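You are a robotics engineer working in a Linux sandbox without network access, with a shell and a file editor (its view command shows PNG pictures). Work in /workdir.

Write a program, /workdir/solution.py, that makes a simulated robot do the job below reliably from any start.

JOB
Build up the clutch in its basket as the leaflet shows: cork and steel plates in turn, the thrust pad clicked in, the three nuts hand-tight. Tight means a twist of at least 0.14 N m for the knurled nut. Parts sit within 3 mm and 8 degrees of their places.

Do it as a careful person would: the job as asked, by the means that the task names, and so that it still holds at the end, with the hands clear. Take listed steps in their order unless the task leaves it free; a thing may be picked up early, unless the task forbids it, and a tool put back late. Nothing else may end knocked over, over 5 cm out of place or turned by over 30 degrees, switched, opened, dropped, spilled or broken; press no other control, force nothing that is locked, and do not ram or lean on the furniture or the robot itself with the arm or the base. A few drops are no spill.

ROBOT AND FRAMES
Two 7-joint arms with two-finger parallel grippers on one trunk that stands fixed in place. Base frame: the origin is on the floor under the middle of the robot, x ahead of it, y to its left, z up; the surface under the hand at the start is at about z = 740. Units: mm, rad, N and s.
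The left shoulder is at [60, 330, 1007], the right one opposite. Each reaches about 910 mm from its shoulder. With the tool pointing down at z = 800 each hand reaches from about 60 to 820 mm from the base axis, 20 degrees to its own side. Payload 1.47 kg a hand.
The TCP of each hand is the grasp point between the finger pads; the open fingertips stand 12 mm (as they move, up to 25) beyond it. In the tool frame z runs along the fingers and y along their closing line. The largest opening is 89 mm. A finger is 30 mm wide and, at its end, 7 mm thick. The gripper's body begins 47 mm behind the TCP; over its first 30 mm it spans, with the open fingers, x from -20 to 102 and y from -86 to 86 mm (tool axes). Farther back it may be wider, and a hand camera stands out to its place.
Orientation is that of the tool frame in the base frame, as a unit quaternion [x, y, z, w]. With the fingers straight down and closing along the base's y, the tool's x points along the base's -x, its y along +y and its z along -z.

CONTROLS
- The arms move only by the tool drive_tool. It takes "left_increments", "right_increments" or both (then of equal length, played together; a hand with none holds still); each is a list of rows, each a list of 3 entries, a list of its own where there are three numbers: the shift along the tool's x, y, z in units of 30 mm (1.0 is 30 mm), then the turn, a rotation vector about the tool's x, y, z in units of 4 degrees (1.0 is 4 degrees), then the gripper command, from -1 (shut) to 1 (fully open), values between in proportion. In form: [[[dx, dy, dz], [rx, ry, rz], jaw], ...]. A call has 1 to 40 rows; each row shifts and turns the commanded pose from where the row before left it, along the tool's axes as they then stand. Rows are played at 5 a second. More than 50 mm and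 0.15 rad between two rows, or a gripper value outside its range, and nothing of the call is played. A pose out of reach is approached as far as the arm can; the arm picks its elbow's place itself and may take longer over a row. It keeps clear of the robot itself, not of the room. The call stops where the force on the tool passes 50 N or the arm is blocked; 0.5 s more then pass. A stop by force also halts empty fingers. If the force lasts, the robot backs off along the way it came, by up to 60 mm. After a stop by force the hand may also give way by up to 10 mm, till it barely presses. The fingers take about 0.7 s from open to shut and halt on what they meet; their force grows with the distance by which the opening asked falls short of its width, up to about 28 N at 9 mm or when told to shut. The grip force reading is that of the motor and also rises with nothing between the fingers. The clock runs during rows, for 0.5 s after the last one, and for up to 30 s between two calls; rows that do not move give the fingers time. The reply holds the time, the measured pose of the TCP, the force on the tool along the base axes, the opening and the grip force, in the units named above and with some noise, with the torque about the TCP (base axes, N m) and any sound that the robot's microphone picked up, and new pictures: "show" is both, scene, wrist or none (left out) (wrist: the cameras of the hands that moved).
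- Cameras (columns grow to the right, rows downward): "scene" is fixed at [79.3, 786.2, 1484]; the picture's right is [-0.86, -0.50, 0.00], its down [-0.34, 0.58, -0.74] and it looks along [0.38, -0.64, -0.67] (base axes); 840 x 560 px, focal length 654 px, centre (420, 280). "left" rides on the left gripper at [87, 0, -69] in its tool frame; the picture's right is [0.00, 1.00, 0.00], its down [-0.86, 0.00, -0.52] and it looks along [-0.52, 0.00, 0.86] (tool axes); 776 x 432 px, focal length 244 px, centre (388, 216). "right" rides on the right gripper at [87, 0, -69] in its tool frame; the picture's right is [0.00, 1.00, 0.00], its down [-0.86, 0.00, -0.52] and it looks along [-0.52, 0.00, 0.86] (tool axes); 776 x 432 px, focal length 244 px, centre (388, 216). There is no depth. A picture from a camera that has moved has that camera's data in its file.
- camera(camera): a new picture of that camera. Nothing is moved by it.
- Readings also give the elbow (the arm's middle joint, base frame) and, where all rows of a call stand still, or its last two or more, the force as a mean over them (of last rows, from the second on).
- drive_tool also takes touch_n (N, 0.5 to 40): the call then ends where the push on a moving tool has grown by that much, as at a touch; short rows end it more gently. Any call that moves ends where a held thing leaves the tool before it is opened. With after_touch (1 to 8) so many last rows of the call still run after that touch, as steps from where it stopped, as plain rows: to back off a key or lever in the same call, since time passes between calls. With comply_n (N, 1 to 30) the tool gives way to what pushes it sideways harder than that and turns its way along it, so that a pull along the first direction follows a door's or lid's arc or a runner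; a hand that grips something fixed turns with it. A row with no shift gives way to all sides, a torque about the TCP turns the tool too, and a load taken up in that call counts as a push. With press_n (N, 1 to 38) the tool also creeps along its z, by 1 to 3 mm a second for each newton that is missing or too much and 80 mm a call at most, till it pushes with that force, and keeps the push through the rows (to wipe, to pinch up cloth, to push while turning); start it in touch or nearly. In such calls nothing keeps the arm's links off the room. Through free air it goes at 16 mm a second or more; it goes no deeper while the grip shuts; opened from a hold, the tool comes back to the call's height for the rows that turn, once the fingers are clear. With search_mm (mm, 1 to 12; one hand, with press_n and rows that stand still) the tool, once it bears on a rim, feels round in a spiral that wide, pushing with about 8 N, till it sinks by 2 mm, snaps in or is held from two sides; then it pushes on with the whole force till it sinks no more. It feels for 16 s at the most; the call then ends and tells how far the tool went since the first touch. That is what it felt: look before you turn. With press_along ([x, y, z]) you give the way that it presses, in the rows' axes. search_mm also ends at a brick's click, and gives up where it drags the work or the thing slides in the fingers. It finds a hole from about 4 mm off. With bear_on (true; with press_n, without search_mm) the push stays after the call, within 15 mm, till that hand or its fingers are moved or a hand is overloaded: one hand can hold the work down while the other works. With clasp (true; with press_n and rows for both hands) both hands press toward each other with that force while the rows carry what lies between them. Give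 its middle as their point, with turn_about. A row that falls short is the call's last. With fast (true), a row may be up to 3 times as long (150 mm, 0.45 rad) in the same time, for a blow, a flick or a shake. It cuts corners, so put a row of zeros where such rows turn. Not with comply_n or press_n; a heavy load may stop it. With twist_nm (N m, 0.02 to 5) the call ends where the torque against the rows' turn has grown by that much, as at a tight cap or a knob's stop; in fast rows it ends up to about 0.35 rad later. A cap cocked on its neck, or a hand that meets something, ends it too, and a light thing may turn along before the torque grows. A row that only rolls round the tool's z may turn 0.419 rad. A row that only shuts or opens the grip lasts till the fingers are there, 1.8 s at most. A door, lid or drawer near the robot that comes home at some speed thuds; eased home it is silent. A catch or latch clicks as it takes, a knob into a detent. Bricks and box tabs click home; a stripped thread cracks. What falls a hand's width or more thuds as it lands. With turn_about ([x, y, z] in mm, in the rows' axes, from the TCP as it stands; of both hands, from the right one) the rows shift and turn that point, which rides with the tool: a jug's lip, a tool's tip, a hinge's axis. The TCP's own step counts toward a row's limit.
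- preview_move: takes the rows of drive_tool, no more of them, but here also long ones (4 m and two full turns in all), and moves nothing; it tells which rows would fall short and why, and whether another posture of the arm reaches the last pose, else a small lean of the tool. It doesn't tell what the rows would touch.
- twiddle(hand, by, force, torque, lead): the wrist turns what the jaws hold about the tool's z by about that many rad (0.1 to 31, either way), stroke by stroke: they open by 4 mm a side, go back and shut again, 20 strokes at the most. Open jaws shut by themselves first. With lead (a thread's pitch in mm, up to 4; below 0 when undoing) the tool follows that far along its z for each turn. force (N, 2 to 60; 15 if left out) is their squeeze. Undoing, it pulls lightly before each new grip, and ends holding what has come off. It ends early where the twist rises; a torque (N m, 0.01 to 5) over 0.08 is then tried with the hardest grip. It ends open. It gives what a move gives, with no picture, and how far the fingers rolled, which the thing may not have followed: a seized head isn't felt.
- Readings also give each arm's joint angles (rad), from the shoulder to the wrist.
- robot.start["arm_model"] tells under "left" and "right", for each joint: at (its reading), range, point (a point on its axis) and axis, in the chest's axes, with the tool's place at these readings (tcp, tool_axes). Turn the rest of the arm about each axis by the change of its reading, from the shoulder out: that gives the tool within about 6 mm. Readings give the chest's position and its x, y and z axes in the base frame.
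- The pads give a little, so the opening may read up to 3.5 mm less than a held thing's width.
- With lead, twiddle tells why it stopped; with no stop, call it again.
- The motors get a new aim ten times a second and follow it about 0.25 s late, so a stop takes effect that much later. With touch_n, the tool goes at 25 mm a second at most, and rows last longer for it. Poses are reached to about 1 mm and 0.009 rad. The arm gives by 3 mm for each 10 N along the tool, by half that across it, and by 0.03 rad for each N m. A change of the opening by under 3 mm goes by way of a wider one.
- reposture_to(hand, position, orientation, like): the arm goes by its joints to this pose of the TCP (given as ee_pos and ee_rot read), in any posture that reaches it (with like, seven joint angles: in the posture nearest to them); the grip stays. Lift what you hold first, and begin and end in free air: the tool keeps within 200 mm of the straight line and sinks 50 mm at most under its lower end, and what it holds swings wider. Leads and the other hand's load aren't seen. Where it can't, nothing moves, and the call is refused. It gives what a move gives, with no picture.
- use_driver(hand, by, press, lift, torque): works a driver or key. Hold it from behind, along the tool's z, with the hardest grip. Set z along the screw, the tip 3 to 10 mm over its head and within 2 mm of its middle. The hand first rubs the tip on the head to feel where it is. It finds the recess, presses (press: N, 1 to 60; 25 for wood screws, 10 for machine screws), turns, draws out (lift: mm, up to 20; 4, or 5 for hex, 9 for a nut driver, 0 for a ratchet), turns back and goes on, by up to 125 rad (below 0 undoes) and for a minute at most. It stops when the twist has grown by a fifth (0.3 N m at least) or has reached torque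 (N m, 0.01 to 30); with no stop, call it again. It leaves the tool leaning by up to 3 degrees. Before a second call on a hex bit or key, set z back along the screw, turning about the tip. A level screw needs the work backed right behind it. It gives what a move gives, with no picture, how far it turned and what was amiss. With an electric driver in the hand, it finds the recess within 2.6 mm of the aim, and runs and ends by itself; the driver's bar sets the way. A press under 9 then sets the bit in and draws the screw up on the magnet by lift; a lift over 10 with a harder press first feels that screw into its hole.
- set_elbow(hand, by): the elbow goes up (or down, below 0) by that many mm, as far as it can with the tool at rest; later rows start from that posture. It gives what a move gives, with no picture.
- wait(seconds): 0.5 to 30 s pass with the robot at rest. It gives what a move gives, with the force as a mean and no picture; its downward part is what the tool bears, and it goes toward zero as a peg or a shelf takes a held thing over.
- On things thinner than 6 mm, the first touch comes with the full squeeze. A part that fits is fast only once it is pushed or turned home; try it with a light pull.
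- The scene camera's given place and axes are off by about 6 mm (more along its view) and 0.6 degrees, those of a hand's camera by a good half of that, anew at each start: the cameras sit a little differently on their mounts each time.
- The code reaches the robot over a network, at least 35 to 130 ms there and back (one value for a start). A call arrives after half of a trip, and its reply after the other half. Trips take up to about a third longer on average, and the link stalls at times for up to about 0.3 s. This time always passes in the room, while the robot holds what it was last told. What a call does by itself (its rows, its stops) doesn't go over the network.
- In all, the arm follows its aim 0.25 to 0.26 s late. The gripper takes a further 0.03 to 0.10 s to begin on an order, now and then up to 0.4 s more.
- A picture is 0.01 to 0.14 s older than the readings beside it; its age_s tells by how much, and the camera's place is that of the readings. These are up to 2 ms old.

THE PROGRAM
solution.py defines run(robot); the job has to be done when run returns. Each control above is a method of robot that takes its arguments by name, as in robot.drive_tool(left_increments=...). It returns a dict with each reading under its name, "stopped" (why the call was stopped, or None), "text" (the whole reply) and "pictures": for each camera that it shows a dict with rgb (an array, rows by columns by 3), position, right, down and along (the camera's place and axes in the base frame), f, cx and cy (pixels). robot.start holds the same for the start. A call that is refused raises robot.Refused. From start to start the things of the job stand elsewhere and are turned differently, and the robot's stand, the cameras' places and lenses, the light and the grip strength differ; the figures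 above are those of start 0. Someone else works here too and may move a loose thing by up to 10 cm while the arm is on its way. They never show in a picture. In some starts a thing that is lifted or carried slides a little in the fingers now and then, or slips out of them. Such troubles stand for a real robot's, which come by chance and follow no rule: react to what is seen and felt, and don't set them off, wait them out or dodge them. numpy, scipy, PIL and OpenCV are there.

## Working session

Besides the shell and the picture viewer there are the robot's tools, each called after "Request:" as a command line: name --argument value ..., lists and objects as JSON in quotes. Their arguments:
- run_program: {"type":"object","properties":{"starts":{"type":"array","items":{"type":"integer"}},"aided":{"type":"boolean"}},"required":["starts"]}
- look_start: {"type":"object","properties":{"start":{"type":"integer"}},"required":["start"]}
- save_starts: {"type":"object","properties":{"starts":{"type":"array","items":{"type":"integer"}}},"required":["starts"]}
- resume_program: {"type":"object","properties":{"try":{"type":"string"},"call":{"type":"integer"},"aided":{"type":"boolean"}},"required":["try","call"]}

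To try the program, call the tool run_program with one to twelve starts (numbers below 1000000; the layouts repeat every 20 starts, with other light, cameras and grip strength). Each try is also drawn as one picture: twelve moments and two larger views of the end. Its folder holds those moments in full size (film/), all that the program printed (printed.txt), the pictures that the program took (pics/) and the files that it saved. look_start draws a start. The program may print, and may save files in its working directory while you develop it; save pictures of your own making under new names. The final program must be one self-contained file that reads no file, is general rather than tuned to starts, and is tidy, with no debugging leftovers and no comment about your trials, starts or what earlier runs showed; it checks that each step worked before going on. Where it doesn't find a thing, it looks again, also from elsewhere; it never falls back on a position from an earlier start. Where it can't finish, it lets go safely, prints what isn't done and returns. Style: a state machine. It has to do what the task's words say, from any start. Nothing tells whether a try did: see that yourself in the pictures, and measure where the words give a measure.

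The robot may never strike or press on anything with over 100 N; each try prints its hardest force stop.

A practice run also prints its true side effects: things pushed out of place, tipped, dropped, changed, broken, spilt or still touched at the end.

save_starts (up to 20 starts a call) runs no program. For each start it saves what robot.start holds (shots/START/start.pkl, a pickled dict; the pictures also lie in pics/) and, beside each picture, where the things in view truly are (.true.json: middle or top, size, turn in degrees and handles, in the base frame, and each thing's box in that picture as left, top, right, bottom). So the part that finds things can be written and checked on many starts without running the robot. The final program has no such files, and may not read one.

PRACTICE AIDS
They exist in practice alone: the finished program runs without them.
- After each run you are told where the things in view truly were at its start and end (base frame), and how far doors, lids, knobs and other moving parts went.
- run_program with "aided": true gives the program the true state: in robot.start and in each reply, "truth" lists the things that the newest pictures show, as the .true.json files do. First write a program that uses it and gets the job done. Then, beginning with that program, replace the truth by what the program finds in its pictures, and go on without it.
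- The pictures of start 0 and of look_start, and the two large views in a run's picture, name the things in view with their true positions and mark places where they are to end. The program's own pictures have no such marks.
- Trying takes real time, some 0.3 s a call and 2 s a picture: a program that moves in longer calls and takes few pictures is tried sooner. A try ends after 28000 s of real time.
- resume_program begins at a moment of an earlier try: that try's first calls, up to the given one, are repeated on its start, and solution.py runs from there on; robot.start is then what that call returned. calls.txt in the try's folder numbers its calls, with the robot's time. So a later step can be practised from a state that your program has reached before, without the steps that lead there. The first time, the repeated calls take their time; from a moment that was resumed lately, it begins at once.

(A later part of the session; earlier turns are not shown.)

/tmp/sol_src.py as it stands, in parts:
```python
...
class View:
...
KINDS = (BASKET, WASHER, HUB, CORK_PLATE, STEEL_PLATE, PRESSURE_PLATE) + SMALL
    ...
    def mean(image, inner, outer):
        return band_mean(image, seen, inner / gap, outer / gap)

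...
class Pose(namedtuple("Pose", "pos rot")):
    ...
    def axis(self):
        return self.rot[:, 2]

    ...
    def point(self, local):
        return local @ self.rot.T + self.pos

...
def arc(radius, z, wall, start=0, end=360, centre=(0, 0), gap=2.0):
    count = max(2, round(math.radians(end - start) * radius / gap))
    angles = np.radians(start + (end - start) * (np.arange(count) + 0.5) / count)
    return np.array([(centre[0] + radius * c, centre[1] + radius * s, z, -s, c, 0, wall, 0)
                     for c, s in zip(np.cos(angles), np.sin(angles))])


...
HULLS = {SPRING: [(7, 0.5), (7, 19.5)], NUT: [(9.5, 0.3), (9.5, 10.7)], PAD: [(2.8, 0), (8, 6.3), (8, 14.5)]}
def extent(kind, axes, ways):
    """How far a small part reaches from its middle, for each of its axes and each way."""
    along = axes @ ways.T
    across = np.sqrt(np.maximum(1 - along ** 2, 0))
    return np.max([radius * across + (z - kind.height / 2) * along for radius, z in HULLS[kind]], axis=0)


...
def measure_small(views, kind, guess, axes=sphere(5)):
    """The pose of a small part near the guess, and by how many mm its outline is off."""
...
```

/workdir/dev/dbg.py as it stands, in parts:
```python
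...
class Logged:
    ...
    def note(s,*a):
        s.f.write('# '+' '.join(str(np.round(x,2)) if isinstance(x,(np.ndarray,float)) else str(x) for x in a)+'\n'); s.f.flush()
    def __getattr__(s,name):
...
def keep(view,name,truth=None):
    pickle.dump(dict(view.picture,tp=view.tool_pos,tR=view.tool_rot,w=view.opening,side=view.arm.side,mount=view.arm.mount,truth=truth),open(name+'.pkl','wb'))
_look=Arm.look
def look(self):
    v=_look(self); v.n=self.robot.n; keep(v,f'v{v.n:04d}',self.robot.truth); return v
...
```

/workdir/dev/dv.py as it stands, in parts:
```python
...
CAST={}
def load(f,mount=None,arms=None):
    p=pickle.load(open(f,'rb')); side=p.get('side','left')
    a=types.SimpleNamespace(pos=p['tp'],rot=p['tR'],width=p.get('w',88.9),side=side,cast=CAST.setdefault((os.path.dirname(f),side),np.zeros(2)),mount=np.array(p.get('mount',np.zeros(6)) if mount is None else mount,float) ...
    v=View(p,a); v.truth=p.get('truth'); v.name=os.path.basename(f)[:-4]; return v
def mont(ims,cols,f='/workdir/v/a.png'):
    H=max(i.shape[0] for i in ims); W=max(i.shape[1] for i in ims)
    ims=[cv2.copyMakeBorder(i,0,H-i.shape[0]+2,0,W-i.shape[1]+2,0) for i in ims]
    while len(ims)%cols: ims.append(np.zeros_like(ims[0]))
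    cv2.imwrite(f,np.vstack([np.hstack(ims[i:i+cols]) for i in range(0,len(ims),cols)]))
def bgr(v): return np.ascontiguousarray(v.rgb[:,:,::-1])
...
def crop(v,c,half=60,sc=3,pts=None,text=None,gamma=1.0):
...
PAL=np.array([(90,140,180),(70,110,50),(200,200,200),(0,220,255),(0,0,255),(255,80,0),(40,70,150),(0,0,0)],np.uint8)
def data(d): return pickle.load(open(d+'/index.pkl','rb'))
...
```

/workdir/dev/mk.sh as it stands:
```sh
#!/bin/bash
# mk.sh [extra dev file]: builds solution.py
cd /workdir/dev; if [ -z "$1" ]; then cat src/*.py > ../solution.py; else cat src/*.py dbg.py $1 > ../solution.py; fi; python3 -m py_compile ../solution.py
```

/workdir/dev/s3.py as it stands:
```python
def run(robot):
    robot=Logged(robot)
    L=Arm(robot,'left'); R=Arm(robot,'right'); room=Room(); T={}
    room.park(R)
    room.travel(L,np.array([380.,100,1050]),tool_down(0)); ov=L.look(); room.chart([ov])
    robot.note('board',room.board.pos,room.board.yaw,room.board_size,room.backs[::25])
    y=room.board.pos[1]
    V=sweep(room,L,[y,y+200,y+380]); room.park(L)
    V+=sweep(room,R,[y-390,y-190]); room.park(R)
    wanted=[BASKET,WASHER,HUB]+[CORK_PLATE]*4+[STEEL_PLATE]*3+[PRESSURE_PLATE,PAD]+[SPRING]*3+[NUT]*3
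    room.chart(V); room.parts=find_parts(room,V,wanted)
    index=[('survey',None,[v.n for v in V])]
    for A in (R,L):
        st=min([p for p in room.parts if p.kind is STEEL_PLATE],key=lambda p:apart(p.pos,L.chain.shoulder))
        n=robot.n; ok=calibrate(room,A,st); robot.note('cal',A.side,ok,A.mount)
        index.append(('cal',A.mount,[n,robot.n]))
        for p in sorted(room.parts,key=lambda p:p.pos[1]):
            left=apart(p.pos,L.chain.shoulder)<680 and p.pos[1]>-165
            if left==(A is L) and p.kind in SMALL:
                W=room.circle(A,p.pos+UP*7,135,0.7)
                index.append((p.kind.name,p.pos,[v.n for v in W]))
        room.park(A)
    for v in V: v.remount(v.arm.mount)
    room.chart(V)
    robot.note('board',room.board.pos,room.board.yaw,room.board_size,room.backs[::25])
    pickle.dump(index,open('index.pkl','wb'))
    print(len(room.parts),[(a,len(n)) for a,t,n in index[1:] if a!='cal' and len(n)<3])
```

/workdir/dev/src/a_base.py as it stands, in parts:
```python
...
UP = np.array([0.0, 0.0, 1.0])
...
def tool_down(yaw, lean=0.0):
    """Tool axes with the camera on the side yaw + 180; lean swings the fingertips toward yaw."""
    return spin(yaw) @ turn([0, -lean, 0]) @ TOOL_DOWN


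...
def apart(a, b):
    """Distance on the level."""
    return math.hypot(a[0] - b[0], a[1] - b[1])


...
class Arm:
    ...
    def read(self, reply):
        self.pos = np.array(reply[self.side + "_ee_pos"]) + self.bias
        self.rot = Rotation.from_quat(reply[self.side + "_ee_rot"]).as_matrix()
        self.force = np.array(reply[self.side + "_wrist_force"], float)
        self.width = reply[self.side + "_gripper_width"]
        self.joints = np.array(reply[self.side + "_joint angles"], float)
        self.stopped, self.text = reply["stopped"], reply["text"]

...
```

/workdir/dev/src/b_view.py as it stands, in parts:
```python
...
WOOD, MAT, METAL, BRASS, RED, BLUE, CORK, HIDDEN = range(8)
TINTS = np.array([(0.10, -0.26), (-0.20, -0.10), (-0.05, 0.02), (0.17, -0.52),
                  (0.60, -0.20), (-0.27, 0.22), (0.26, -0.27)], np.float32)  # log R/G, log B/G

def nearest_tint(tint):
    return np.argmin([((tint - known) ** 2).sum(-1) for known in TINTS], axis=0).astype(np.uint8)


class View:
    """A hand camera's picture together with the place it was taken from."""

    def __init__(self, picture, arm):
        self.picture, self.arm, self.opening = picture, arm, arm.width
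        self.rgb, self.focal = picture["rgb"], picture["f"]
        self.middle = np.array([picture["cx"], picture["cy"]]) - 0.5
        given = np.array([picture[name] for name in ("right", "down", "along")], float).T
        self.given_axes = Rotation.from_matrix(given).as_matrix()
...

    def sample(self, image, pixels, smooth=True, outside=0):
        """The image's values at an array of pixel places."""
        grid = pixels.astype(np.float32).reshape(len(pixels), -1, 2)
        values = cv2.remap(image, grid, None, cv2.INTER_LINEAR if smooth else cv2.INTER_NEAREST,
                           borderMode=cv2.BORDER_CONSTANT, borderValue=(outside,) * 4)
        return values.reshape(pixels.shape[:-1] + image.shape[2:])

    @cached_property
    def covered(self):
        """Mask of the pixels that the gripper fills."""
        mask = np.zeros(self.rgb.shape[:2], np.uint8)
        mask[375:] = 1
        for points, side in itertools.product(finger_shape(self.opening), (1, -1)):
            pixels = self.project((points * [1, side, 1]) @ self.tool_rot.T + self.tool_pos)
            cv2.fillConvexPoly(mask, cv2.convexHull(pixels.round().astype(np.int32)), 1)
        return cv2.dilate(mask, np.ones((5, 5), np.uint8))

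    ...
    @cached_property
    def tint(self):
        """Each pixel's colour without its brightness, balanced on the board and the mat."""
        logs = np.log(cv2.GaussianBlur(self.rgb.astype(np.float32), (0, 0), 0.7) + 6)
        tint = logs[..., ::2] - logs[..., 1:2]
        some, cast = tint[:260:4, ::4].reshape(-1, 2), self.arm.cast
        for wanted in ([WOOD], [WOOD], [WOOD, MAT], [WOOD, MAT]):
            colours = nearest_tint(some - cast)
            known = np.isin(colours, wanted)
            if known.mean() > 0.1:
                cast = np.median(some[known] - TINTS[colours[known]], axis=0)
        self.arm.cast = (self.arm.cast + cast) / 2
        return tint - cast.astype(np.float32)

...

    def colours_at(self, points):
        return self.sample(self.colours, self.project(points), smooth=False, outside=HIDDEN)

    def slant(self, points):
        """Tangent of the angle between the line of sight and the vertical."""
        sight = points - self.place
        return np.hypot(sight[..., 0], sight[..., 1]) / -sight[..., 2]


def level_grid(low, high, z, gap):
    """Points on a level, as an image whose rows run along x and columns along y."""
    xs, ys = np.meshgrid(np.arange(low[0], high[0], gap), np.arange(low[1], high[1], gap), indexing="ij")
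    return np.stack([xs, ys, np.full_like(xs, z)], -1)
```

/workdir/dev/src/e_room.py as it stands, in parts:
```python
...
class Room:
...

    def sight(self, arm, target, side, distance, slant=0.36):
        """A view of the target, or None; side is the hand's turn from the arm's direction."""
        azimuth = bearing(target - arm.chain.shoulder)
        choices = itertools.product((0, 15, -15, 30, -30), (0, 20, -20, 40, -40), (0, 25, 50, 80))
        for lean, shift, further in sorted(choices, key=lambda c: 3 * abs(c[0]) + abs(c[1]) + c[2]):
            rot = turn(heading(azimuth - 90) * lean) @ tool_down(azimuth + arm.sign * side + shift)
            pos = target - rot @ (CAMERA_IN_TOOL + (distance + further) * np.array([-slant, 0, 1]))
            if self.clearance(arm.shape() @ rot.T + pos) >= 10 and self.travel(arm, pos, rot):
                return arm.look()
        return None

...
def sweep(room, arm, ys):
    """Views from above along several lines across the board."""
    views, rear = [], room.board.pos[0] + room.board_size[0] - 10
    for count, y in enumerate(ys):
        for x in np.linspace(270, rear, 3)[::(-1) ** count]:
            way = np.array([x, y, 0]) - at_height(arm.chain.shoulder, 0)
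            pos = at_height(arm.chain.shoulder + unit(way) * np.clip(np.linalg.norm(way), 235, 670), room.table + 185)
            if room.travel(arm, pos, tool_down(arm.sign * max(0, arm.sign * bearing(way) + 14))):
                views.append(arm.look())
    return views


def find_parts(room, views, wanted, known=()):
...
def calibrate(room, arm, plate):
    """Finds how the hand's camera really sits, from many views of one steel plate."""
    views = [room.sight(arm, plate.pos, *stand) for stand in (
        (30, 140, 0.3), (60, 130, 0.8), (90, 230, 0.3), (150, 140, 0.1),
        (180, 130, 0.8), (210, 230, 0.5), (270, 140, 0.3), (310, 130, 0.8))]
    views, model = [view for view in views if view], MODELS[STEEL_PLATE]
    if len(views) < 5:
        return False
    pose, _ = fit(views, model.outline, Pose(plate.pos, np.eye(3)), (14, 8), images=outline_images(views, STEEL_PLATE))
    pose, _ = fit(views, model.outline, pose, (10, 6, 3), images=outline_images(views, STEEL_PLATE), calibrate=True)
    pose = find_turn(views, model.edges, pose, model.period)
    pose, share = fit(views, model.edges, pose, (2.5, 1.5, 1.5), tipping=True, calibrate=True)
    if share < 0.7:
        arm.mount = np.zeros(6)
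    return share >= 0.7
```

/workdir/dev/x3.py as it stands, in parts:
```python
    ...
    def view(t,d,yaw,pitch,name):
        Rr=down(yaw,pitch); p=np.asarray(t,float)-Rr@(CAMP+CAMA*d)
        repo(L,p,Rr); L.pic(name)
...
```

```bash
cd /workdir/dev; cat > t.py <<'E'
from dv import *
d='../runs/013_start8'
idx=data(d); print([(a,n) for a,t,n in idx])
ns=[3]+idx[0][2]
ims=[]
for n in ns:
    v=load(f'{d}/v{n:04d}.pkl'); c=v.colours; CAST[(d,v.arm.side)]=v.arm.cast
    print(n,v.arm.side,v.tool_pos,v.arm.cast,np.bincount(c.ravel(),minlength=8)*100//c.size)
    if n in (3,ns[3],ns[6],ns[-2]): ims+=[cv2.resize(bgr(v),None,fx=.7,fy=.7),cv2.resize(PAL[c],None,fx=.7,fy=.7)]
mont(ims,2)
E
python3 t.py
```

```text
[('survey', [5, 7, 9, 11, 13, 15, 17, 19, 21, 24, 26, 28, 30, 32, 34]), ('cal', [35, 51]), ('thrust pad', [53, 55, 57]), ('nut', [59, 61, 63]), ('cal', [64, 80]), ('nut', [82, 84, 86]), ('nut', [88, 90, 92]), ('spring', [94, 97, 101]), ('spring', [103, 105, 107]), ('spring', [109, 111, 113])]
3 left [ 380.33   99.91 1050.97] [ 0.   -0.02] [21 21 35  0  0  0  0 19]
5 left [269.93  75.05 925.47] [-0.06  0.07] [63  0  0 15  0  0  0 19]
7 left [482.18  75.38 925.59] [-0.02  0.01] [41 20 14  0  0  0  2 19]
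9 left [681.65  79.11 925.78] [-0.01 -0.02] [27 20 26  0  0  1  2 19]
11 left [691.89 276.71 925.07] [ 0.   -0.03] [22 26 26  0  0  1  2 19]
13 left [480.87 274.59 925.47] [ 0.   -0.04] [36 26 13  0  0  1  2 19]
15 left [287.83 270.72 925.75] [-0.06  0.06] [59  0  0 18  0  0  1 19]
17 left [270.69 455.37 925.55] [-0.08  0.12] [59  0  0 18  0  0  1 19]
19 left [481.54 455.02 925.53] [-0.1   0.14] [50  0  0 27  0  0  2 19]
21 left [691.58 455.53 925.29] [-0.2   0.13] [40  0  3  1  2  0 32 19]
24 right [ 293.59 -313.45  924.5 ] [-0.06  0.09] [66  0  0 12  0  0  0 19]
26 right [ 479.77 -315.51  924.49] [-0.17  0.1 ] [25  0  1  0  0  0 52 19]
28 right [ 690.2  -314.57  924.44] [-0.22  0.11] [34  0  1  0  1  0 42 19]
30 right [ 690.54 -114.13  924.74] [-0.25  0.12] [26  0  1  1  0  0 49 19]
32 right [ 480.19 -115.07  925.  ] [-0.26  0.12] [29  0  0  1  1  0 47 19]
34 right [ 269.05 -114.5   924.46] [-0.27  0.12] [11  0  0  1  0  0 66 19]
```

View /workdir/v/a.png

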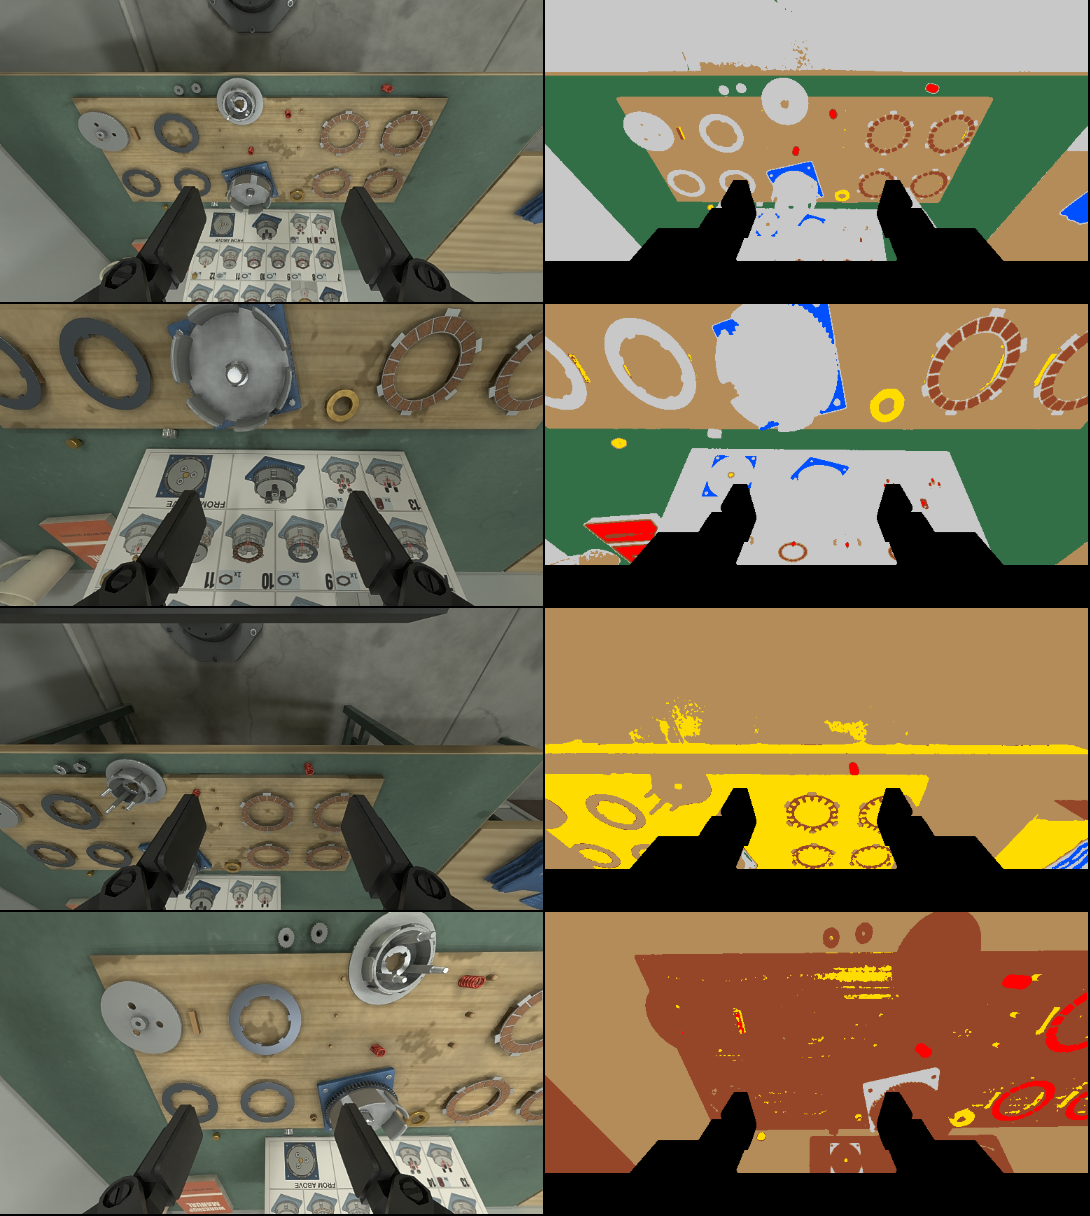

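```bash
cd /workdir/dev; cat > t.py <<'E'
from dv import *
def est(rgb):
    logs=np.log(cv2.GaussianBlur(rgb.astype(np.float32),(0,0),0.7)+6); t=(logs[...,::2]-logs[...,1:2])[:260:2,::2].reshape(-1,2)
    H=np.histogram2d(t[:,0],t[:,1],161,[(-0.805,0.805)]*2)[0].astype(np.float32); H=np.sqrt(cv2.GaussianBlur(H,(0,0),2))
    S=0;pk=[]
    for c,w in ((WOOD,1),(MAT,1),(METAL,0.5)):
        i,j=(TINTS[c]*100+80).round().astype(int); S=S+w*H[i-20:i+21,j-20:j+21]
    i,j=np.unravel_index(S.argmax(),S.shape); cast=np.array([i-20,j-20])/100
    out=[cast]
    col=nearest_tint(t-cast)
    for c in (WOOD,MAT,METAL):
        out.append(np.median(t[col==c],0)-TINTS[c] if (col==c).mean()>0.03 else np.full(2,np.nan))
    return np.concatenate(out)
for d in ['013_start8','013_start1','013_start7','013_start15','012_start27','012_start35','011_start20','011_start21']:
    R={'left':[],'right':[]}
    for f in sorted(glob.glob(f'../runs/{d}/v*.pkl')):
        p=pickle.load(open(f,'rb')); R[p['side']].append(est(p['rgb']))
    for s in R:
        if R[s]: a=np.array(R[s]); print(d,s,len(a),np.nanmedian(a,0),'range',np.nanmax(a,0)-np.nanmin(a,0))
A=[]
for f in sorted(glob.glob('../shots/*/start.pkl')):
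    p=pickle.load(open(f,'rb'))
    for s in ('left','right'): A.append(est(p['pictures'][s]['rgb']))
A=np.array(A); print(np.nanmin(A,0),np.nanmax(A,0),np.nanstd(A,0)); print(np.nanstd(A[:,2:4]-A[:,4:6],0),np.nanmean(A[:,2:4]-A[:,4:6],0))
E
python3 t.py 2>&1 | grep -v Warn
```

```text
013_start8 left 33 [ 0.01 -0.05  0.01 -0.05  0.01 -0.05  0.03 -0.1 ] range [0.18 0.07 0.02 0.03 0.19 0.06 0.04 0.06]
013_start8 right 20 [ 0.02 -0.05  0.02 -0.04  0.02 -0.04  0.03 -0.09] range [0.12 0.23 0.11 0.22 0.01 0.02 0.15 0.2 ]
013_start1 left 33 [ 0.02 -0.02  0.02 -0.03  0.02 -0.02  0.03 -0.04] range [0.01 0.01 0.02 0.05 0.02 0.01 0.04 0.06]
013_start1 right 20 [-0.01  0.   -0.01 -0.   -0.01  0.01 -0.01 -0.02] range [0.   0.01 0.01 0.02 0.01 0.01 0.08 0.15]
013_start7 left 33 [-0.04  0.05 -0.04  0.05 -0.04  0.05 -0.03  0.02] range [0.01 0.01 0.01 0.02 0.01 0.01 0.05 0.05]
013_start7 right 20 [-0.03  0.05 -0.03  0.05 -0.03  0.05 -0.03  0.03] range [0.   0.01 0.01 0.01 0.01 0.01 0.05 0.07]
013_start15 left 36 [ 0.    0.04 -0.    0.04  0.    0.04  0.02  0.02] range [0.01 0.01 0.02 0.05 0.01 0.01 0.04 0.06]
013_start15 right 17 [0.01 0.02 0.01 0.02 0.01 0.02 0.02 0.  ] range [0.01 0.01 0.01 0.01 0.01 0.01 0.01 0.04]
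012_start27 left 44 [ 0.    0.    0.   -0.    0.    0.    0.02 -0.03] range [0.01 0.01 0.01 0.02 0.02 0.01 0.06 0.08]
012_start27 right 23 [ 0.01 -0.01  0.01 -0.01  0.01 -0.    0.02 -0.03] range [0.   0.02 0.01 0.01 0.01 0.02 0.08 0.12]
012_start35 left 47 [ 0.   -0.01 -0.01 -0.01 -0.   -0.    0.01 -0.03] range [0.01 0.02 0.01 0.02 0.02 0.02 0.08 0.09]
012_start35 right 20 [-0.01  0.   -0.02 -0.   -0.02  0.01 -0.01 -0.02] range [0.01 0.02 0.01 0.02 0.02 0.01 0.06 0.1 ]
011_start20 left 9 [-0.02  0.03 -0.02  0.03 -0.02  0.04  0.01 -0.01] range [0.01 0.02 0.01 0.02 0.   0.01 0.02 0.04]
011_start20 right 6 [ 0.    0.    0.    0.   -0.    0.01  0.01 -0.03] range [0.   0.   0.   0.01 0.01 0.01 0.01 0.04]
011_start21 left 9 [-0.01  0.04 -0.01  0.03 -0.01  0.04  0.01 -0.  ] range [0.   0.01 0.01 0.01 0.01 0.   0.03 0.04]
011_start21 right 6 [ 0.04 -0.01  0.04 -0.01  0.04 -0.    0.04 -0.04] range [0.   0.   0.   0.   0.   0.   0.01 0.03]
[-0.1  -0.05 -0.09 -0.04 -0.1  -0.04 -0.09 -0.1 ] [0.07 0.07 0.07 0.07 0.07 0.07 0.08 0.04] [0.03 0.03 0.03 0.03 0.03 0.03 0.03 0.03]
[0. 0.] [-0. -0.]
```

```bash
cd /workdir/dev; python3 - <<'E'
p='src/b_view.py'; s=open(p).read()
a=s.index('    @cached_property\n    def tint'); b=s.index('    def colours_at')
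s=s[:a]+'''    def tint(self):
        """Each pixel's colour without its brightness."""
        logs = np.log(cv2.GaussianBlur(self.rgb.astype(np.float32), (0, 0), 0.7) + 6)
        return logs[..., ::2] - logs[..., 1:2]

    @cached_property
    def colours(self):
        tint = self.tint()
        nearest = np.argmin([((tint - known) ** 2).sum(-1) for known in TINTS + self.arm.cast], axis=0)
        return np.where(self.covered, HIDDEN, nearest).astype(np.uint8)

'''+s[b:]
a=s.index('def nearest_tint'); b=s.index('class View')
s=s[:a]+s[b:]
s=s.replace('''def level_grid(''','''def colour_cast(views):
    """A camera's colour cast: the shift at which both the board's and the mat's tint are common."""
    tints = np.vstack([view.tint()[:260:2, ::2].reshape(-1, 2) for view in views])
    counts = cv2.GaussianBlur(np.histogram2d(*tints.T, 161, [(-0.805, 0.805)] * 2)[0], (0, 0), 2)
    wood, mat = (counts[i - 20:i + 21, j - 20:j + 21] for i, j in np.rint(TINTS[[WOOD, MAT]] * 100 + 80).astype(int))
    return (np.array(np.unravel_index(np.argmax(wood * mat), wood.shape), np.float32) - 20) / 100


def level_grid(''')
open(p,'w').write(s)
p='src/e_room.py'; s=open(p).read()
s=s.replace('''    def sight(self, arm, target, side, distance, slant=0.36):''','''    def sight(self, arm, target, side, distance, slant=0.36, tip=0):''')
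s=s.replace("@ tool_down(azimuth + arm.sign * side + shift)","@ tool_down(azimuth + arm.sign * side + shift, tip)")
s=s.replace('''        (30, 140, 0.3), (60, 130, 0.8), (90, 230, 0.3), (150, 140, 0.1),
        (180, 130, 0.8), (210, 230, 0.5), (270, 140, 0.3), (310, 130, 0.8))]''','''        (30, 140, 0.36, 0), (30, 150, 0.36, 28), (90, 230, 0.36, 0), (120, 150, 0.7, -28), (150, 130, 0.7, 0),
        (180, 160, 0.36, -28), (210, 230, 0.5, 0), (270, 140, 0.1, 0), (270, 150, 0.36, 28))]''')
s=s.replace('''    if len(views) < 5:''','''    if len(views) < 6:''')
s=s.replace('''    if share < 0.7:
        arm.mount = np.zeros(6)
    return share >= 0.7''','''    if share < 0.7 or np.abs(arm.mount).max() > 14:
        arm.mount = np.zeros(6)
    return arm.mount.any()''')
s=s.replace('''                views.append(arm.look())
    return views
''','''                views.append(arm.look())
    arm.cast = colour_cast(views) if views else arm.cast
    return views
''')
open(p,'w').write(s)
p='dbg.py'; s=open(p).read()
s=s.replace("mount=view.arm.mount,","mount=view.arm.mount,cast=view.arm.cast,")
s=s.replace("str(np.round(x,2)) if isinstance(x,(np.ndarray,float)) else str(x)","str(np.round(np.array(x,float),2).tolist()).replace(', ',',') if isinstance(x,(np.ndarray,float)) else str(x)")
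open(p,'w').write(s)
p='dv.py'; s=open(p).read()
s=s.replace("cast=CAST.setdefault((os.path.dirname(f),side),np.zeros(2))","cast=p.get('cast',np.zeros(2))")
open(p,'w').write(s)
p='s3.py'; s=open(p).read()
s=s.replace("ov=L.look(); room.chart","ov=L.look(); L.cast=colour_cast([ov]); room.chart").replace(",room.backs[::25]","")
open(p,'w').write(s)
E
./mk.sh s3.py; python3 -c "
import json; d=json.load(open('/workdir/shots/0/pics/000_left.true.json')); print(d.keys()); print(str(d)[:900])"
```

```text
dict_keys(['time_s', 'things'])
{'time_s': 0.0, 'things': [{'name': 'clutch basket', 'centre': [550.0, 70.0, 784.0], 'size': [124.0, 124.0, 64.0], 'yaw': -90.0, 'tilt': 0, 'foot_top_z': [752.0, 816.0], 'box': [289, 176, 374, 261]}, {'name': 'thrust washer', 'centre': [608.0, 170.0, 762.0], 'size': [42.0, 42.0, 4.0], 'yaw': -90.0, 'tilt': 0, 'foot_top_z': [760.0, 764.0], 'box': [383, 232, 407, 252]}, {'name': 'clutch hub', 'centre': [398.0, 70.0, 781.0], 'size': [98.0, 98.0, 58.0], 'yaw': -70.0, 'tilt': 0, 'foot_top_z': [752.0, 810.0], 'box': [286, 70, 360, 149]}, {'name': 'cork plate', 'centre': [415.0, 260.0, 761.0], 'size': [111.0, 103.0, 3.0], 'yaw': -60.0, 'tilt': 0, 'foot_top_z': [760.0, 763.0], 'box': [425, 81, 507, 167]}, {'name': 'steel plate', 'centre': [415.0, -120.0, 761.0], 'size': [98.0, 98.0, 2.0], 'yaw': -78.0, 'tilt': 0, 'foot_top_z': [760.0, 762.0], 'box': [142, 85, 222, 162]}, {'name': 'cork plate', '
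```

Request:
run_program --starts '[7,8,15,1]' --aided true

```text
start 7: the program ran to its end; ended at 155 s after 125 calls; force stops 0; side effects: none; picture: runs/014_start7/film.png
truly, at the start (base frame, mm): clutch basket middle [500.0, 70.0, 784.0], turned -90.0 degrees; thrust washer middle [558.0, 170.0, 762.0], turned -90.0 degrees; clutch hub middle [327.0, 44.0, 781.0], turned 169.0 degrees; cork plate middle [365.0, 260.0, 761.0], turned -60.0 degrees; steel plate middle [365.0, -120.0, 761.0], turned -78.0 degrees; cork plate middle [515.0, 260.0, 761.0], turned -63.0 degrees; steel plate middle [515.0, -120.0, 761.0], turned -107.0 degrees; cork plate middle [365.0, 400.0, 761.0], turned -57.0 degrees; steel plate middle [515.0, -260.0, 761.0], turned -40.0 degrees; cork plate middle [515.0, 400.0, 761.0], turned -61.0 degrees; pressure plate middle [370.0, -279.0, 763.0], turned 96.0 degrees; clutch spring middle [489.0, 162.0, 762.0], turned -152.0 degrees; clutch spring middle [603.0, 12.0, 750.0], turned 22.0 degrees; clutch spring middle [445.0, 157.0, 762.0], turned 171.0 degrees; thrust pad middle [632.0, -127.0, 751.0], turned -170.0 degrees; knurled nut middle [265.0, -74.0, 750.0], turned -82.0 degrees
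truly, at the end (base frame, mm): clutch basket middle [500.0, 70.0, 784.0], turned -90.0 degrees; thrust washer middle [558.0, 170.0, 762.0], turned -90.0 degrees; clutch hub middle [327.0, 44.0, 781.0], turned 169.0 degrees; cork plate middle [365.0, 260.0, 761.0], turned -60.0 degrees; steel plate middle [365.0, -120.0, 761.0], turned -78.0 degrees; cork plate middle [515.0, 260.0, 761.0], turned -63.0 degrees; steel plate middle [515.0, -120.0, 761.0], turned -107.0 degrees; cork plate middle [365.0, 400.0, 761.0], turned -57.0 degrees; steel plate middle [515.0, -260.0, 761.0], turned -40.0 degrees; cork plate middle [515.0, 400.0, 761.0], turned -61.0 degrees; pressure plate middle [370.0, -279.0, 763.0], turned 96.0 degrees; clutch spring middle [447.0, 195.0, 762.0], turned -144.0 degrees; clutch spring middle [445.0, 157.0, 762.0], turned 171.0 degrees; thrust pad middle [632.0, -127.0, 751.0], turned -170.0 degrees; knurled nut middle [265.0, -74.0, 750.0], turned -82.0 degrees; knurled nut middle [268.0, -211.0, 745.0], turned -88.0 degrees
18 []

start 8: the program ran to its end; ended at 161 s after 120 calls; force stops 0; side effects: none; picture: runs/014_start8/film.png
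truly, at the start (base frame, mm): clutch basket middle [617.0, 41.0, 784.0], turned 105.0 degrees; thrust washer middle [658.0, 170.0, 762.0], turned -90.0 degrees; clutch hub middle [395.0, 31.0, 781.0], turned -108.0 degrees; cork plate middle [465.0, 260.0, 761.0], turned -60.0 degrees; steel plate middle [465.0, -120.0, 761.0], turned -78.0 degrees; cork plate middle [615.0, 260.0, 761.0], turned -63.0 degrees; steel plate middle [615.0, -120.0, 761.0], turned -107.0 degrees; cork plate middle [465.0, 400.0, 761.0], turned -57.0 degrees; steel plate middle [615.0, -260.0, 761.0], turned -40.0 degrees; cork plate middle [615.0, 400.0, 761.0], turned -61.0 degrees; pressure plate middle [461.0, -285.0, 763.0], turned 17.0 degrees; clutch spring middle [416.0, 132.0, 762.0], turned 136.0 degrees; clutch spring middle [508.0, 47.0, 762.0], turned -70.0 degrees; clutch spring middle [366.0, 331.0, 750.0], turned -178.0 degrees; thrust pad middle [720.0, -234.0, 747.0], turned -167.0 degrees; knurled nut middle [704.0, -77.0, 751.0], turned -80.0 degrees
truly, at the end (base frame, mm): clutch basket middle [617.0, 41.0, 784.0], turned 105.0 degrees; thrust washer middle [658.0, 170.0, 762.0], turned -90.0 degrees; clutch hub middle [395.0, 31.0, 781.0], turned -108.0 degrees; cork plate middle [465.0, 260.0, 761.0], turned -60.0 degrees; steel plate middle [465.0, -120.0, 761.0], turned -78.0 degrees; cork plate middle [615.0, 260.0, 761.0], turned -63.0 degrees; steel plate middle [615.0, -120.0, 761.0], turned -107.0 degrees; cork plate middle [465.0, 400.0, 761.0], turned -57.0 degrees; steel plate middle [615.0, -260.0, 761.0], turned -40.0 degrees; cork plate middle [615.0, 400.0, 761.0], turned -61.0 degrees; pressure plate middle [461.0, -285.0, 763.0], turned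 17.0 degrees; clutch spring middle [366.0, 331.0, 750.0], turned -178.0 degrees; thrust pad middle [720.0, -234.0, 747.0], turned -167.0 degrees; knurled nut middle [704.0, -77.0, 751.0], turned -80.0 degrees; knurled nut middle [370.0, -94.0, 745.0], turned 27.0 degrees; knurled nut middle [366.0, -57.0, 745.0], turned -79.0 degrees
18 []

start 15: the program ran to its end; ended at 149 s after 118 calls; force stops 0; side effects: none; picture: runs/014_start15/film.png
truly, at the start (base frame, mm): clutch basket middle [458.0, 75.0, 784.0], turned -90.0 degrees; thrust washer middle [516.0, 175.0, 762.0], turned -90.0 degrees; clutch hub middle [306.0, 75.0, 781.0], turned -70.0 degrees; cork plate middle [323.0, 265.0, 761.0], turned -60.0 degrees; steel plate middle [323.0, -115.0, 761.0], turned -78.0 degrees; cork plate middle [473.0, 265.0, 761.0], turned -63.0 degrees; steel plate middle [473.0, -115.0, 761.0], turned -107.0 degrees; cork plate middle [324.0, 405.0, 761.0], turned -57.0 degrees; steel plate middle [473.0, -255.0, 761.0], turned -40.0 degrees; cork plate middle [474.0, 405.0, 761.0], turned -61.0 degrees; pressure plate middle [261.0, -333.0, 757.0], turned 138.0 degrees; clutch spring middle [223.0, -3.0, 747.0], turned -110.0 degrees; thrust pad middle [428.0, 158.0, 759.0], turned -2.0 degrees; knurled nut middle [270.0, -17.0, 757.0], turned -90.0 degrees; knurled nut middle [256.0, -221.0, 757.0], turned 54.0 degrees; knurled nut middle [234.0, -80.0, 751.0], turned -161.0 degrees
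truly, at the end (base frame, mm): clutch basket middle [458.0, 75.0, 784.0], turned -90.0 degrees; thrust washer middle [516.0, 175.0, 762.0], turned -90.0 degrees; clutch hub middle [306.0, 75.0, 781.0], turned -70.0 degrees; cork plate middle [323.0, 265.0, 761.0], turned -60.0 degrees; steel plate middle [323.0, -115.0, 761.0], turned -78.0 degrees; cork plate middle [473.0, 265.0, 761.0], turned -63.0 degrees; steel plate middle [473.0, -115.0, 761.0], turned -107.0 degrees; cork plate middle [324.0, 405.0, 761.0], turned -57.0 degrees; steel plate middle [473.0, -255.0, 761.0], turned -40.0 degrees; cork plate middle [474.0, 405.0, 761.0], turned -61.0 degrees; pressure plate middle [261.0, -333.0, 757.0], turned 138.0 degrees; clutch spring middle [207.0, 288.0, 750.0], turned -165.0 degrees; clutch spring middle [223.0, -3.0, 747.0], turned -110.0 degrees; thrust pad middle [428.0, 158.0, 759.0], turned -2.0 degrees; knurled nut middle [270.0, -17.0, 757.0], turned -90.0 degrees; knurled nut middle [256.0, -221.0, 757.0], turned 54.0 degrees
18 []

start 1: the program ran to its end; ended at 161 s after 125 calls; force stops 0; side effects: none; picture: runs/014_start1/film.png
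truly, at the start (base frame, mm): clutch basket middle [450.0, 120.0, 784.0], turned -90.0 degrees; thrust washer middle [508.0, 220.0, 762.0], turned -90.0 degrees; clutch hub middle [245.0, 158.0, 781.0], turned -26.0 degrees; cork plate middle [315.0, 310.0, 761.0], turned -60.0 degrees; steel plate middle [315.0, -70.0, 761.0], turned -78.0 degrees; cork plate middle [465.0, 310.0, 761.0], turned -63.0 degrees; steel plate middle [465.0, -70.0, 761.0], turned -107.0 degrees; cork plate middle [315.0, 450.0, 761.0], turned -57.0 degrees; steel plate middle [465.0, -210.0, 761.0], turned -40.0 degrees; cork plate middle [465.0, 450.0, 761.0], turned -61.0 degrees; pressure plate middle [247.0, -271.0, 758.0], turned 69.0 degrees; clutch spring middle [205.0, 70.0, 750.0], turned 149.0 degrees; clutch spring middle [205.0, 422.0, 750.0], turned 179.0 degrees; clutch spring middle [347.0, 64.0, 762.0], turned 53.0 degrees; thrust pad middle [574.0, 15.0, 747.0], turned -129.0 degrees; knurled nut middle [204.0, -28.0, 745.0], turned 141.0 degrees
truly, at the end (base frame, mm): clutch basket middle [450.0, 120.0, 784.0], turned -90.0 degrees; thrust washer middle [508.0, 220.0, 762.0], turned -90.0 degrees; clutch hub middle [245.0, 158.0, 781.0], turned -26.0 degrees; cork plate middle [315.0, 310.0, 761.0], turned -60.0 degrees; steel plate middle [315.0, -70.0, 761.0], turned -78.0 degrees; cork plate middle [465.0, 310.0, 761.0], turned -63.0 degrees; steel plate middle [465.0, -70.0, 761.0], turned -107.0 degrees; cork plate middle [315.0, 450.0, 761.0], turned -57.0 degrees; steel plate middle [465.0, -210.0, 761.0], turned -40.0 degrees; cork plate middle [465.0, 450.0, 761.0], turned -61.0 degrees; pressure plate middle [247.0, -271.0, 758.0], turned 69.0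 degrees; clutch spring middle [205.0, 70.0, 750.0], turned 149.0 degrees; clutch spring middle [205.0, 422.0, 750.0], turned 179.0 degrees; clutch spring middle [347.0, 64.0, 762.0], turned 53.0 degrees; thrust pad middle [574.0, 15.0, 747.0], turned -129.0 degrees; knurled nut middle [204.0, -28.0, 745.0], turned 141.0 degrees
18 []
```

```bash
cd /workdir/dev; grep -hE "^#|REFUSED" ../runs/014_start*/log.txt | cut -c1-200; cat > t.py <<'E'
from dv import *
K={k.name:k for k in KINDS}; TN={'nut':'knurled nut','spring':'clutch spring','thrust pad':'thrust pad'}
ims=[]
for d in sorted(glob.glob('../runs/014_*')):
    for a,g,ns in data(d):
        if a not in TN: continue
        V=[load(f'{d}/v{n:04d}.pkl') for n in ns]; k=K[a]
        T=[t for v in V for t in v.truth if t['name']==TN[a] and apart(t['centre'],g)<20]
        t=T[-1] if T else None
        t0=time.time(); p,c=measure_small(V,k,g+UP*k.height/2)
        if p is None: print(d[-7:],a,'None',g); continue
        m=p.point(UP*k.height/2); low=m[2]-extent(k,p.axis[None],-UP[None])[0,0]
        print(d[-7:],a,g[:2],'err',(m-t['centre']).round(1) if t else m.round(1),'tilt %.0f/%s low %.1f cost %.2f'%(p.tilt,t and t['tilt'],low,c),[round(float(v.slant(m)),2) for v in V])
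        if p.tilt>1 or (t and t['tilt']>1):
            pts=np.vstack([p.point(arc(r,z,0,gap=1.5)[:,:3]) for r,z in HULLS[k]])
            ims+=[crop(v,m,26,3,pts,text=f'{d[-2:]} {a[:3]} {p.tilt:.0f}') for v in V]
mont(ims,6)
E
python3 t.py
```

```text
# board [395.57,116.55,752.0] -0.47 [155.47,392.5]
# cal right True [-1.62,1.31,-2.82,0.21,0.1,0.07]
# cal left True [2.22,-1.78,-5.35,0.23,0.31,-0.33]
# board [389.0,121.0,752.0] 0.0 [155.0,395.0]
# board [397.0,70.0,752.0] 0.0 [157.0,396.0]
# cal right True [0.61,-5.14,4.91,-0.17,0.14,0.01]
# cal left True [2.51,2.33,2.29,0.15,0.19,-0.03]
# board [397.0,75.0,752.0] 0.0 [155.0,395.0]
# board [435.0,73.0,752.0] 0.0 [153.0,391.0]
# cal right True [-2.46,0.71,4.38,-0.07,-0.04,-0.31]
# cal left True [-1.77,4.15,-2.35,-0.25,-0.0,-0.03]
# board [438.0,70.0,752.0] 0.0 [156.0,394.0]
# board [542.0,75.0,752.0] 0.0 [160.0,401.0]
# cal right True [2.36,-3.4,3.21,0.36,0.09,0.26]
# cal left True [-0.99,-0.18,6.54,0.11,-0.21,-0.29]
# board [540.67,70.0,752.0] -0.16 [155.78,394.42]
_start1 nut [ 344.2 -177.8] err [0.5 0.4 4.8] tilt 35/0 low 752.1 cost 0.56 [0.73, 0.75, 0.73]
_start1 nut [ 632.3 -127.5] err [ 637.1 -130.8  748.8] tilt 40/None low 738.7 cost 0.42 [0.69, 0.34, 0.65]
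_start1 nut [208.8 -27.1] err [-2.1 -0.   5.4] tilt 30/0 low 741.1 cost 0.40 [0.72, 0.7, 0.64]
_start1 thrust pad [569.3  11.5] err [-0.2  0.  -4.9] tilt 0/180 low 734.6 cost 0.18 [0.7, 0.65, 0.62]
_start1 spring [206.4  65.8] err [-0.6  0.3  0.9] tilt 0/0 low 741.4 cost 0.23 [0.67, 0.74, 0.69]
_start1 spring [348.2  67.2] err [-0.7  0.2  0.8] tilt 0/0 low 753.3 cost 0.28 [0.76, 0.74, 0.78]
_start1 spring [209.5 414.7] err [-0.8 -0.3  1.3] tilt 0/0 low 741.8 cost 0.34 [0.67, 1.22, 0.76]
start15 nut [ 257.6 -220.2] err [-1.3  0.2  4.4] tilt 35/0 low 751.6 cost 0.55 [0.66, 0.79, 0.65]
start15 nut [233.  -82.1] err [235.2 -79.6 751.4] tilt 50/None low 740.8 cost 0.37 [0.65, 0.68, 0.66]
start15 nut [275.  -14.1] err [0.7 0.4 5.7] tilt 35/0 low 753.0 cost 0.49 [0.68, 0.73, 0.76]
start15 spring [221.3  -3.2] err [0.7 0.4 1.4] tilt 80/90 low 739.8 cost 0.49 [0.64, 0.66, 0.67]
start15 spring [198.    9.9] err [1.  0.5 1.8] tilt 0/0 low 742.3 cost 0.39 [0.68, 0.67, 0.68]
start15 thrust pad [426.9 157.2] err [1.  0.3 1.4] tilt 0/0 low 752.9 cost 0.35 [0.71, 0.71, 0.72]
start15 spring [204.3 283.8] err [0.7 0.4 2.2] tilt 0/0 low 742.7 cost 0.31 [0.4, 1.15, 0.37]
_start7 nut [ 265.4 -210. ] err [-0.6  0.3  4.1] tilt 35/0 low 739.4 cost 0.49 [0.56, 0.66, 0.56]
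_start7 thrust pad [ 626.3 -124.3] err [-0.7 -0.3  0.4] tilt 145/136 low 741.1 cost 0.23 [0.72, 0.33, 0.67]
_start7 nut [264.2 -72.8] err [ 0.4 -0.3  1.9] tilt 90/90 low 742.4 cost 0.48 [0.66, 0.64, 0.66]
_start7 nut [269.2 -38.8] err [276.8 -41.8 748.6] tilt 80/None low 738.3 cost 0.56 [0.68, 0.59, 0.63]
_start7 spring [594.7  15.8] err [1.  0.  1.4] tilt 0/0 low 741.9 cost 0.46 [0.71, 0.59, 0.71]
_start7 spring [444.  160.1] err [ 0.8 -0.1  1.5] tilt 0/0 low 754.0 cost 0.20 [0.71, 0.7, 0.74]
_start7 spring [486.4 163.7] err [ 0.8 -0.1  0.9] tilt 0/0 low 753.4 cost 0.19 [0.74, 0.7, 0.71]
_start8 thrust pad [ 722.1 -236.7] err [-0.8 -0.1  6.6] tilt 180/0 low 746.6 cost 0.31 [0.74, 0.75, 0.7]
_start8 nut [705.2 -82.4] err [-1.5 -0.4 -0.3] tilt 50/49 low 740.1 cost 0.41 [0.68, 0.69, 0.74]
_start8 nut [368.7 -91.5] err [370.5 -94.  748.6] tilt 20/None low 740.5 cost 0.49 [0.68, 0.65, 0.68]
_start8 nut [368.7 -61.3] err [366.8 -57.1 750.4] tilt 35/None low 740.6 cost 0.45 [0.67, 0.72, 0.66]
_start8 spring [511.7  47.5] err [0.3 0.  0.8] tilt 0/0 low 753.3 cost 0.19 [0.75, 0.79, 0.73]
_start8 spring [413.  125.3] err [0.3 0.2 0.8] tilt 0/0 low 753.3 cost 0.23 [0.81, 0.78, 0.71]
_start8 spring [364.1 330.4] err [ 0.4 -0.   0.9] tilt 0/0 low 741.4 cost 0.19 [0.7, 0.68, 0.71]
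```

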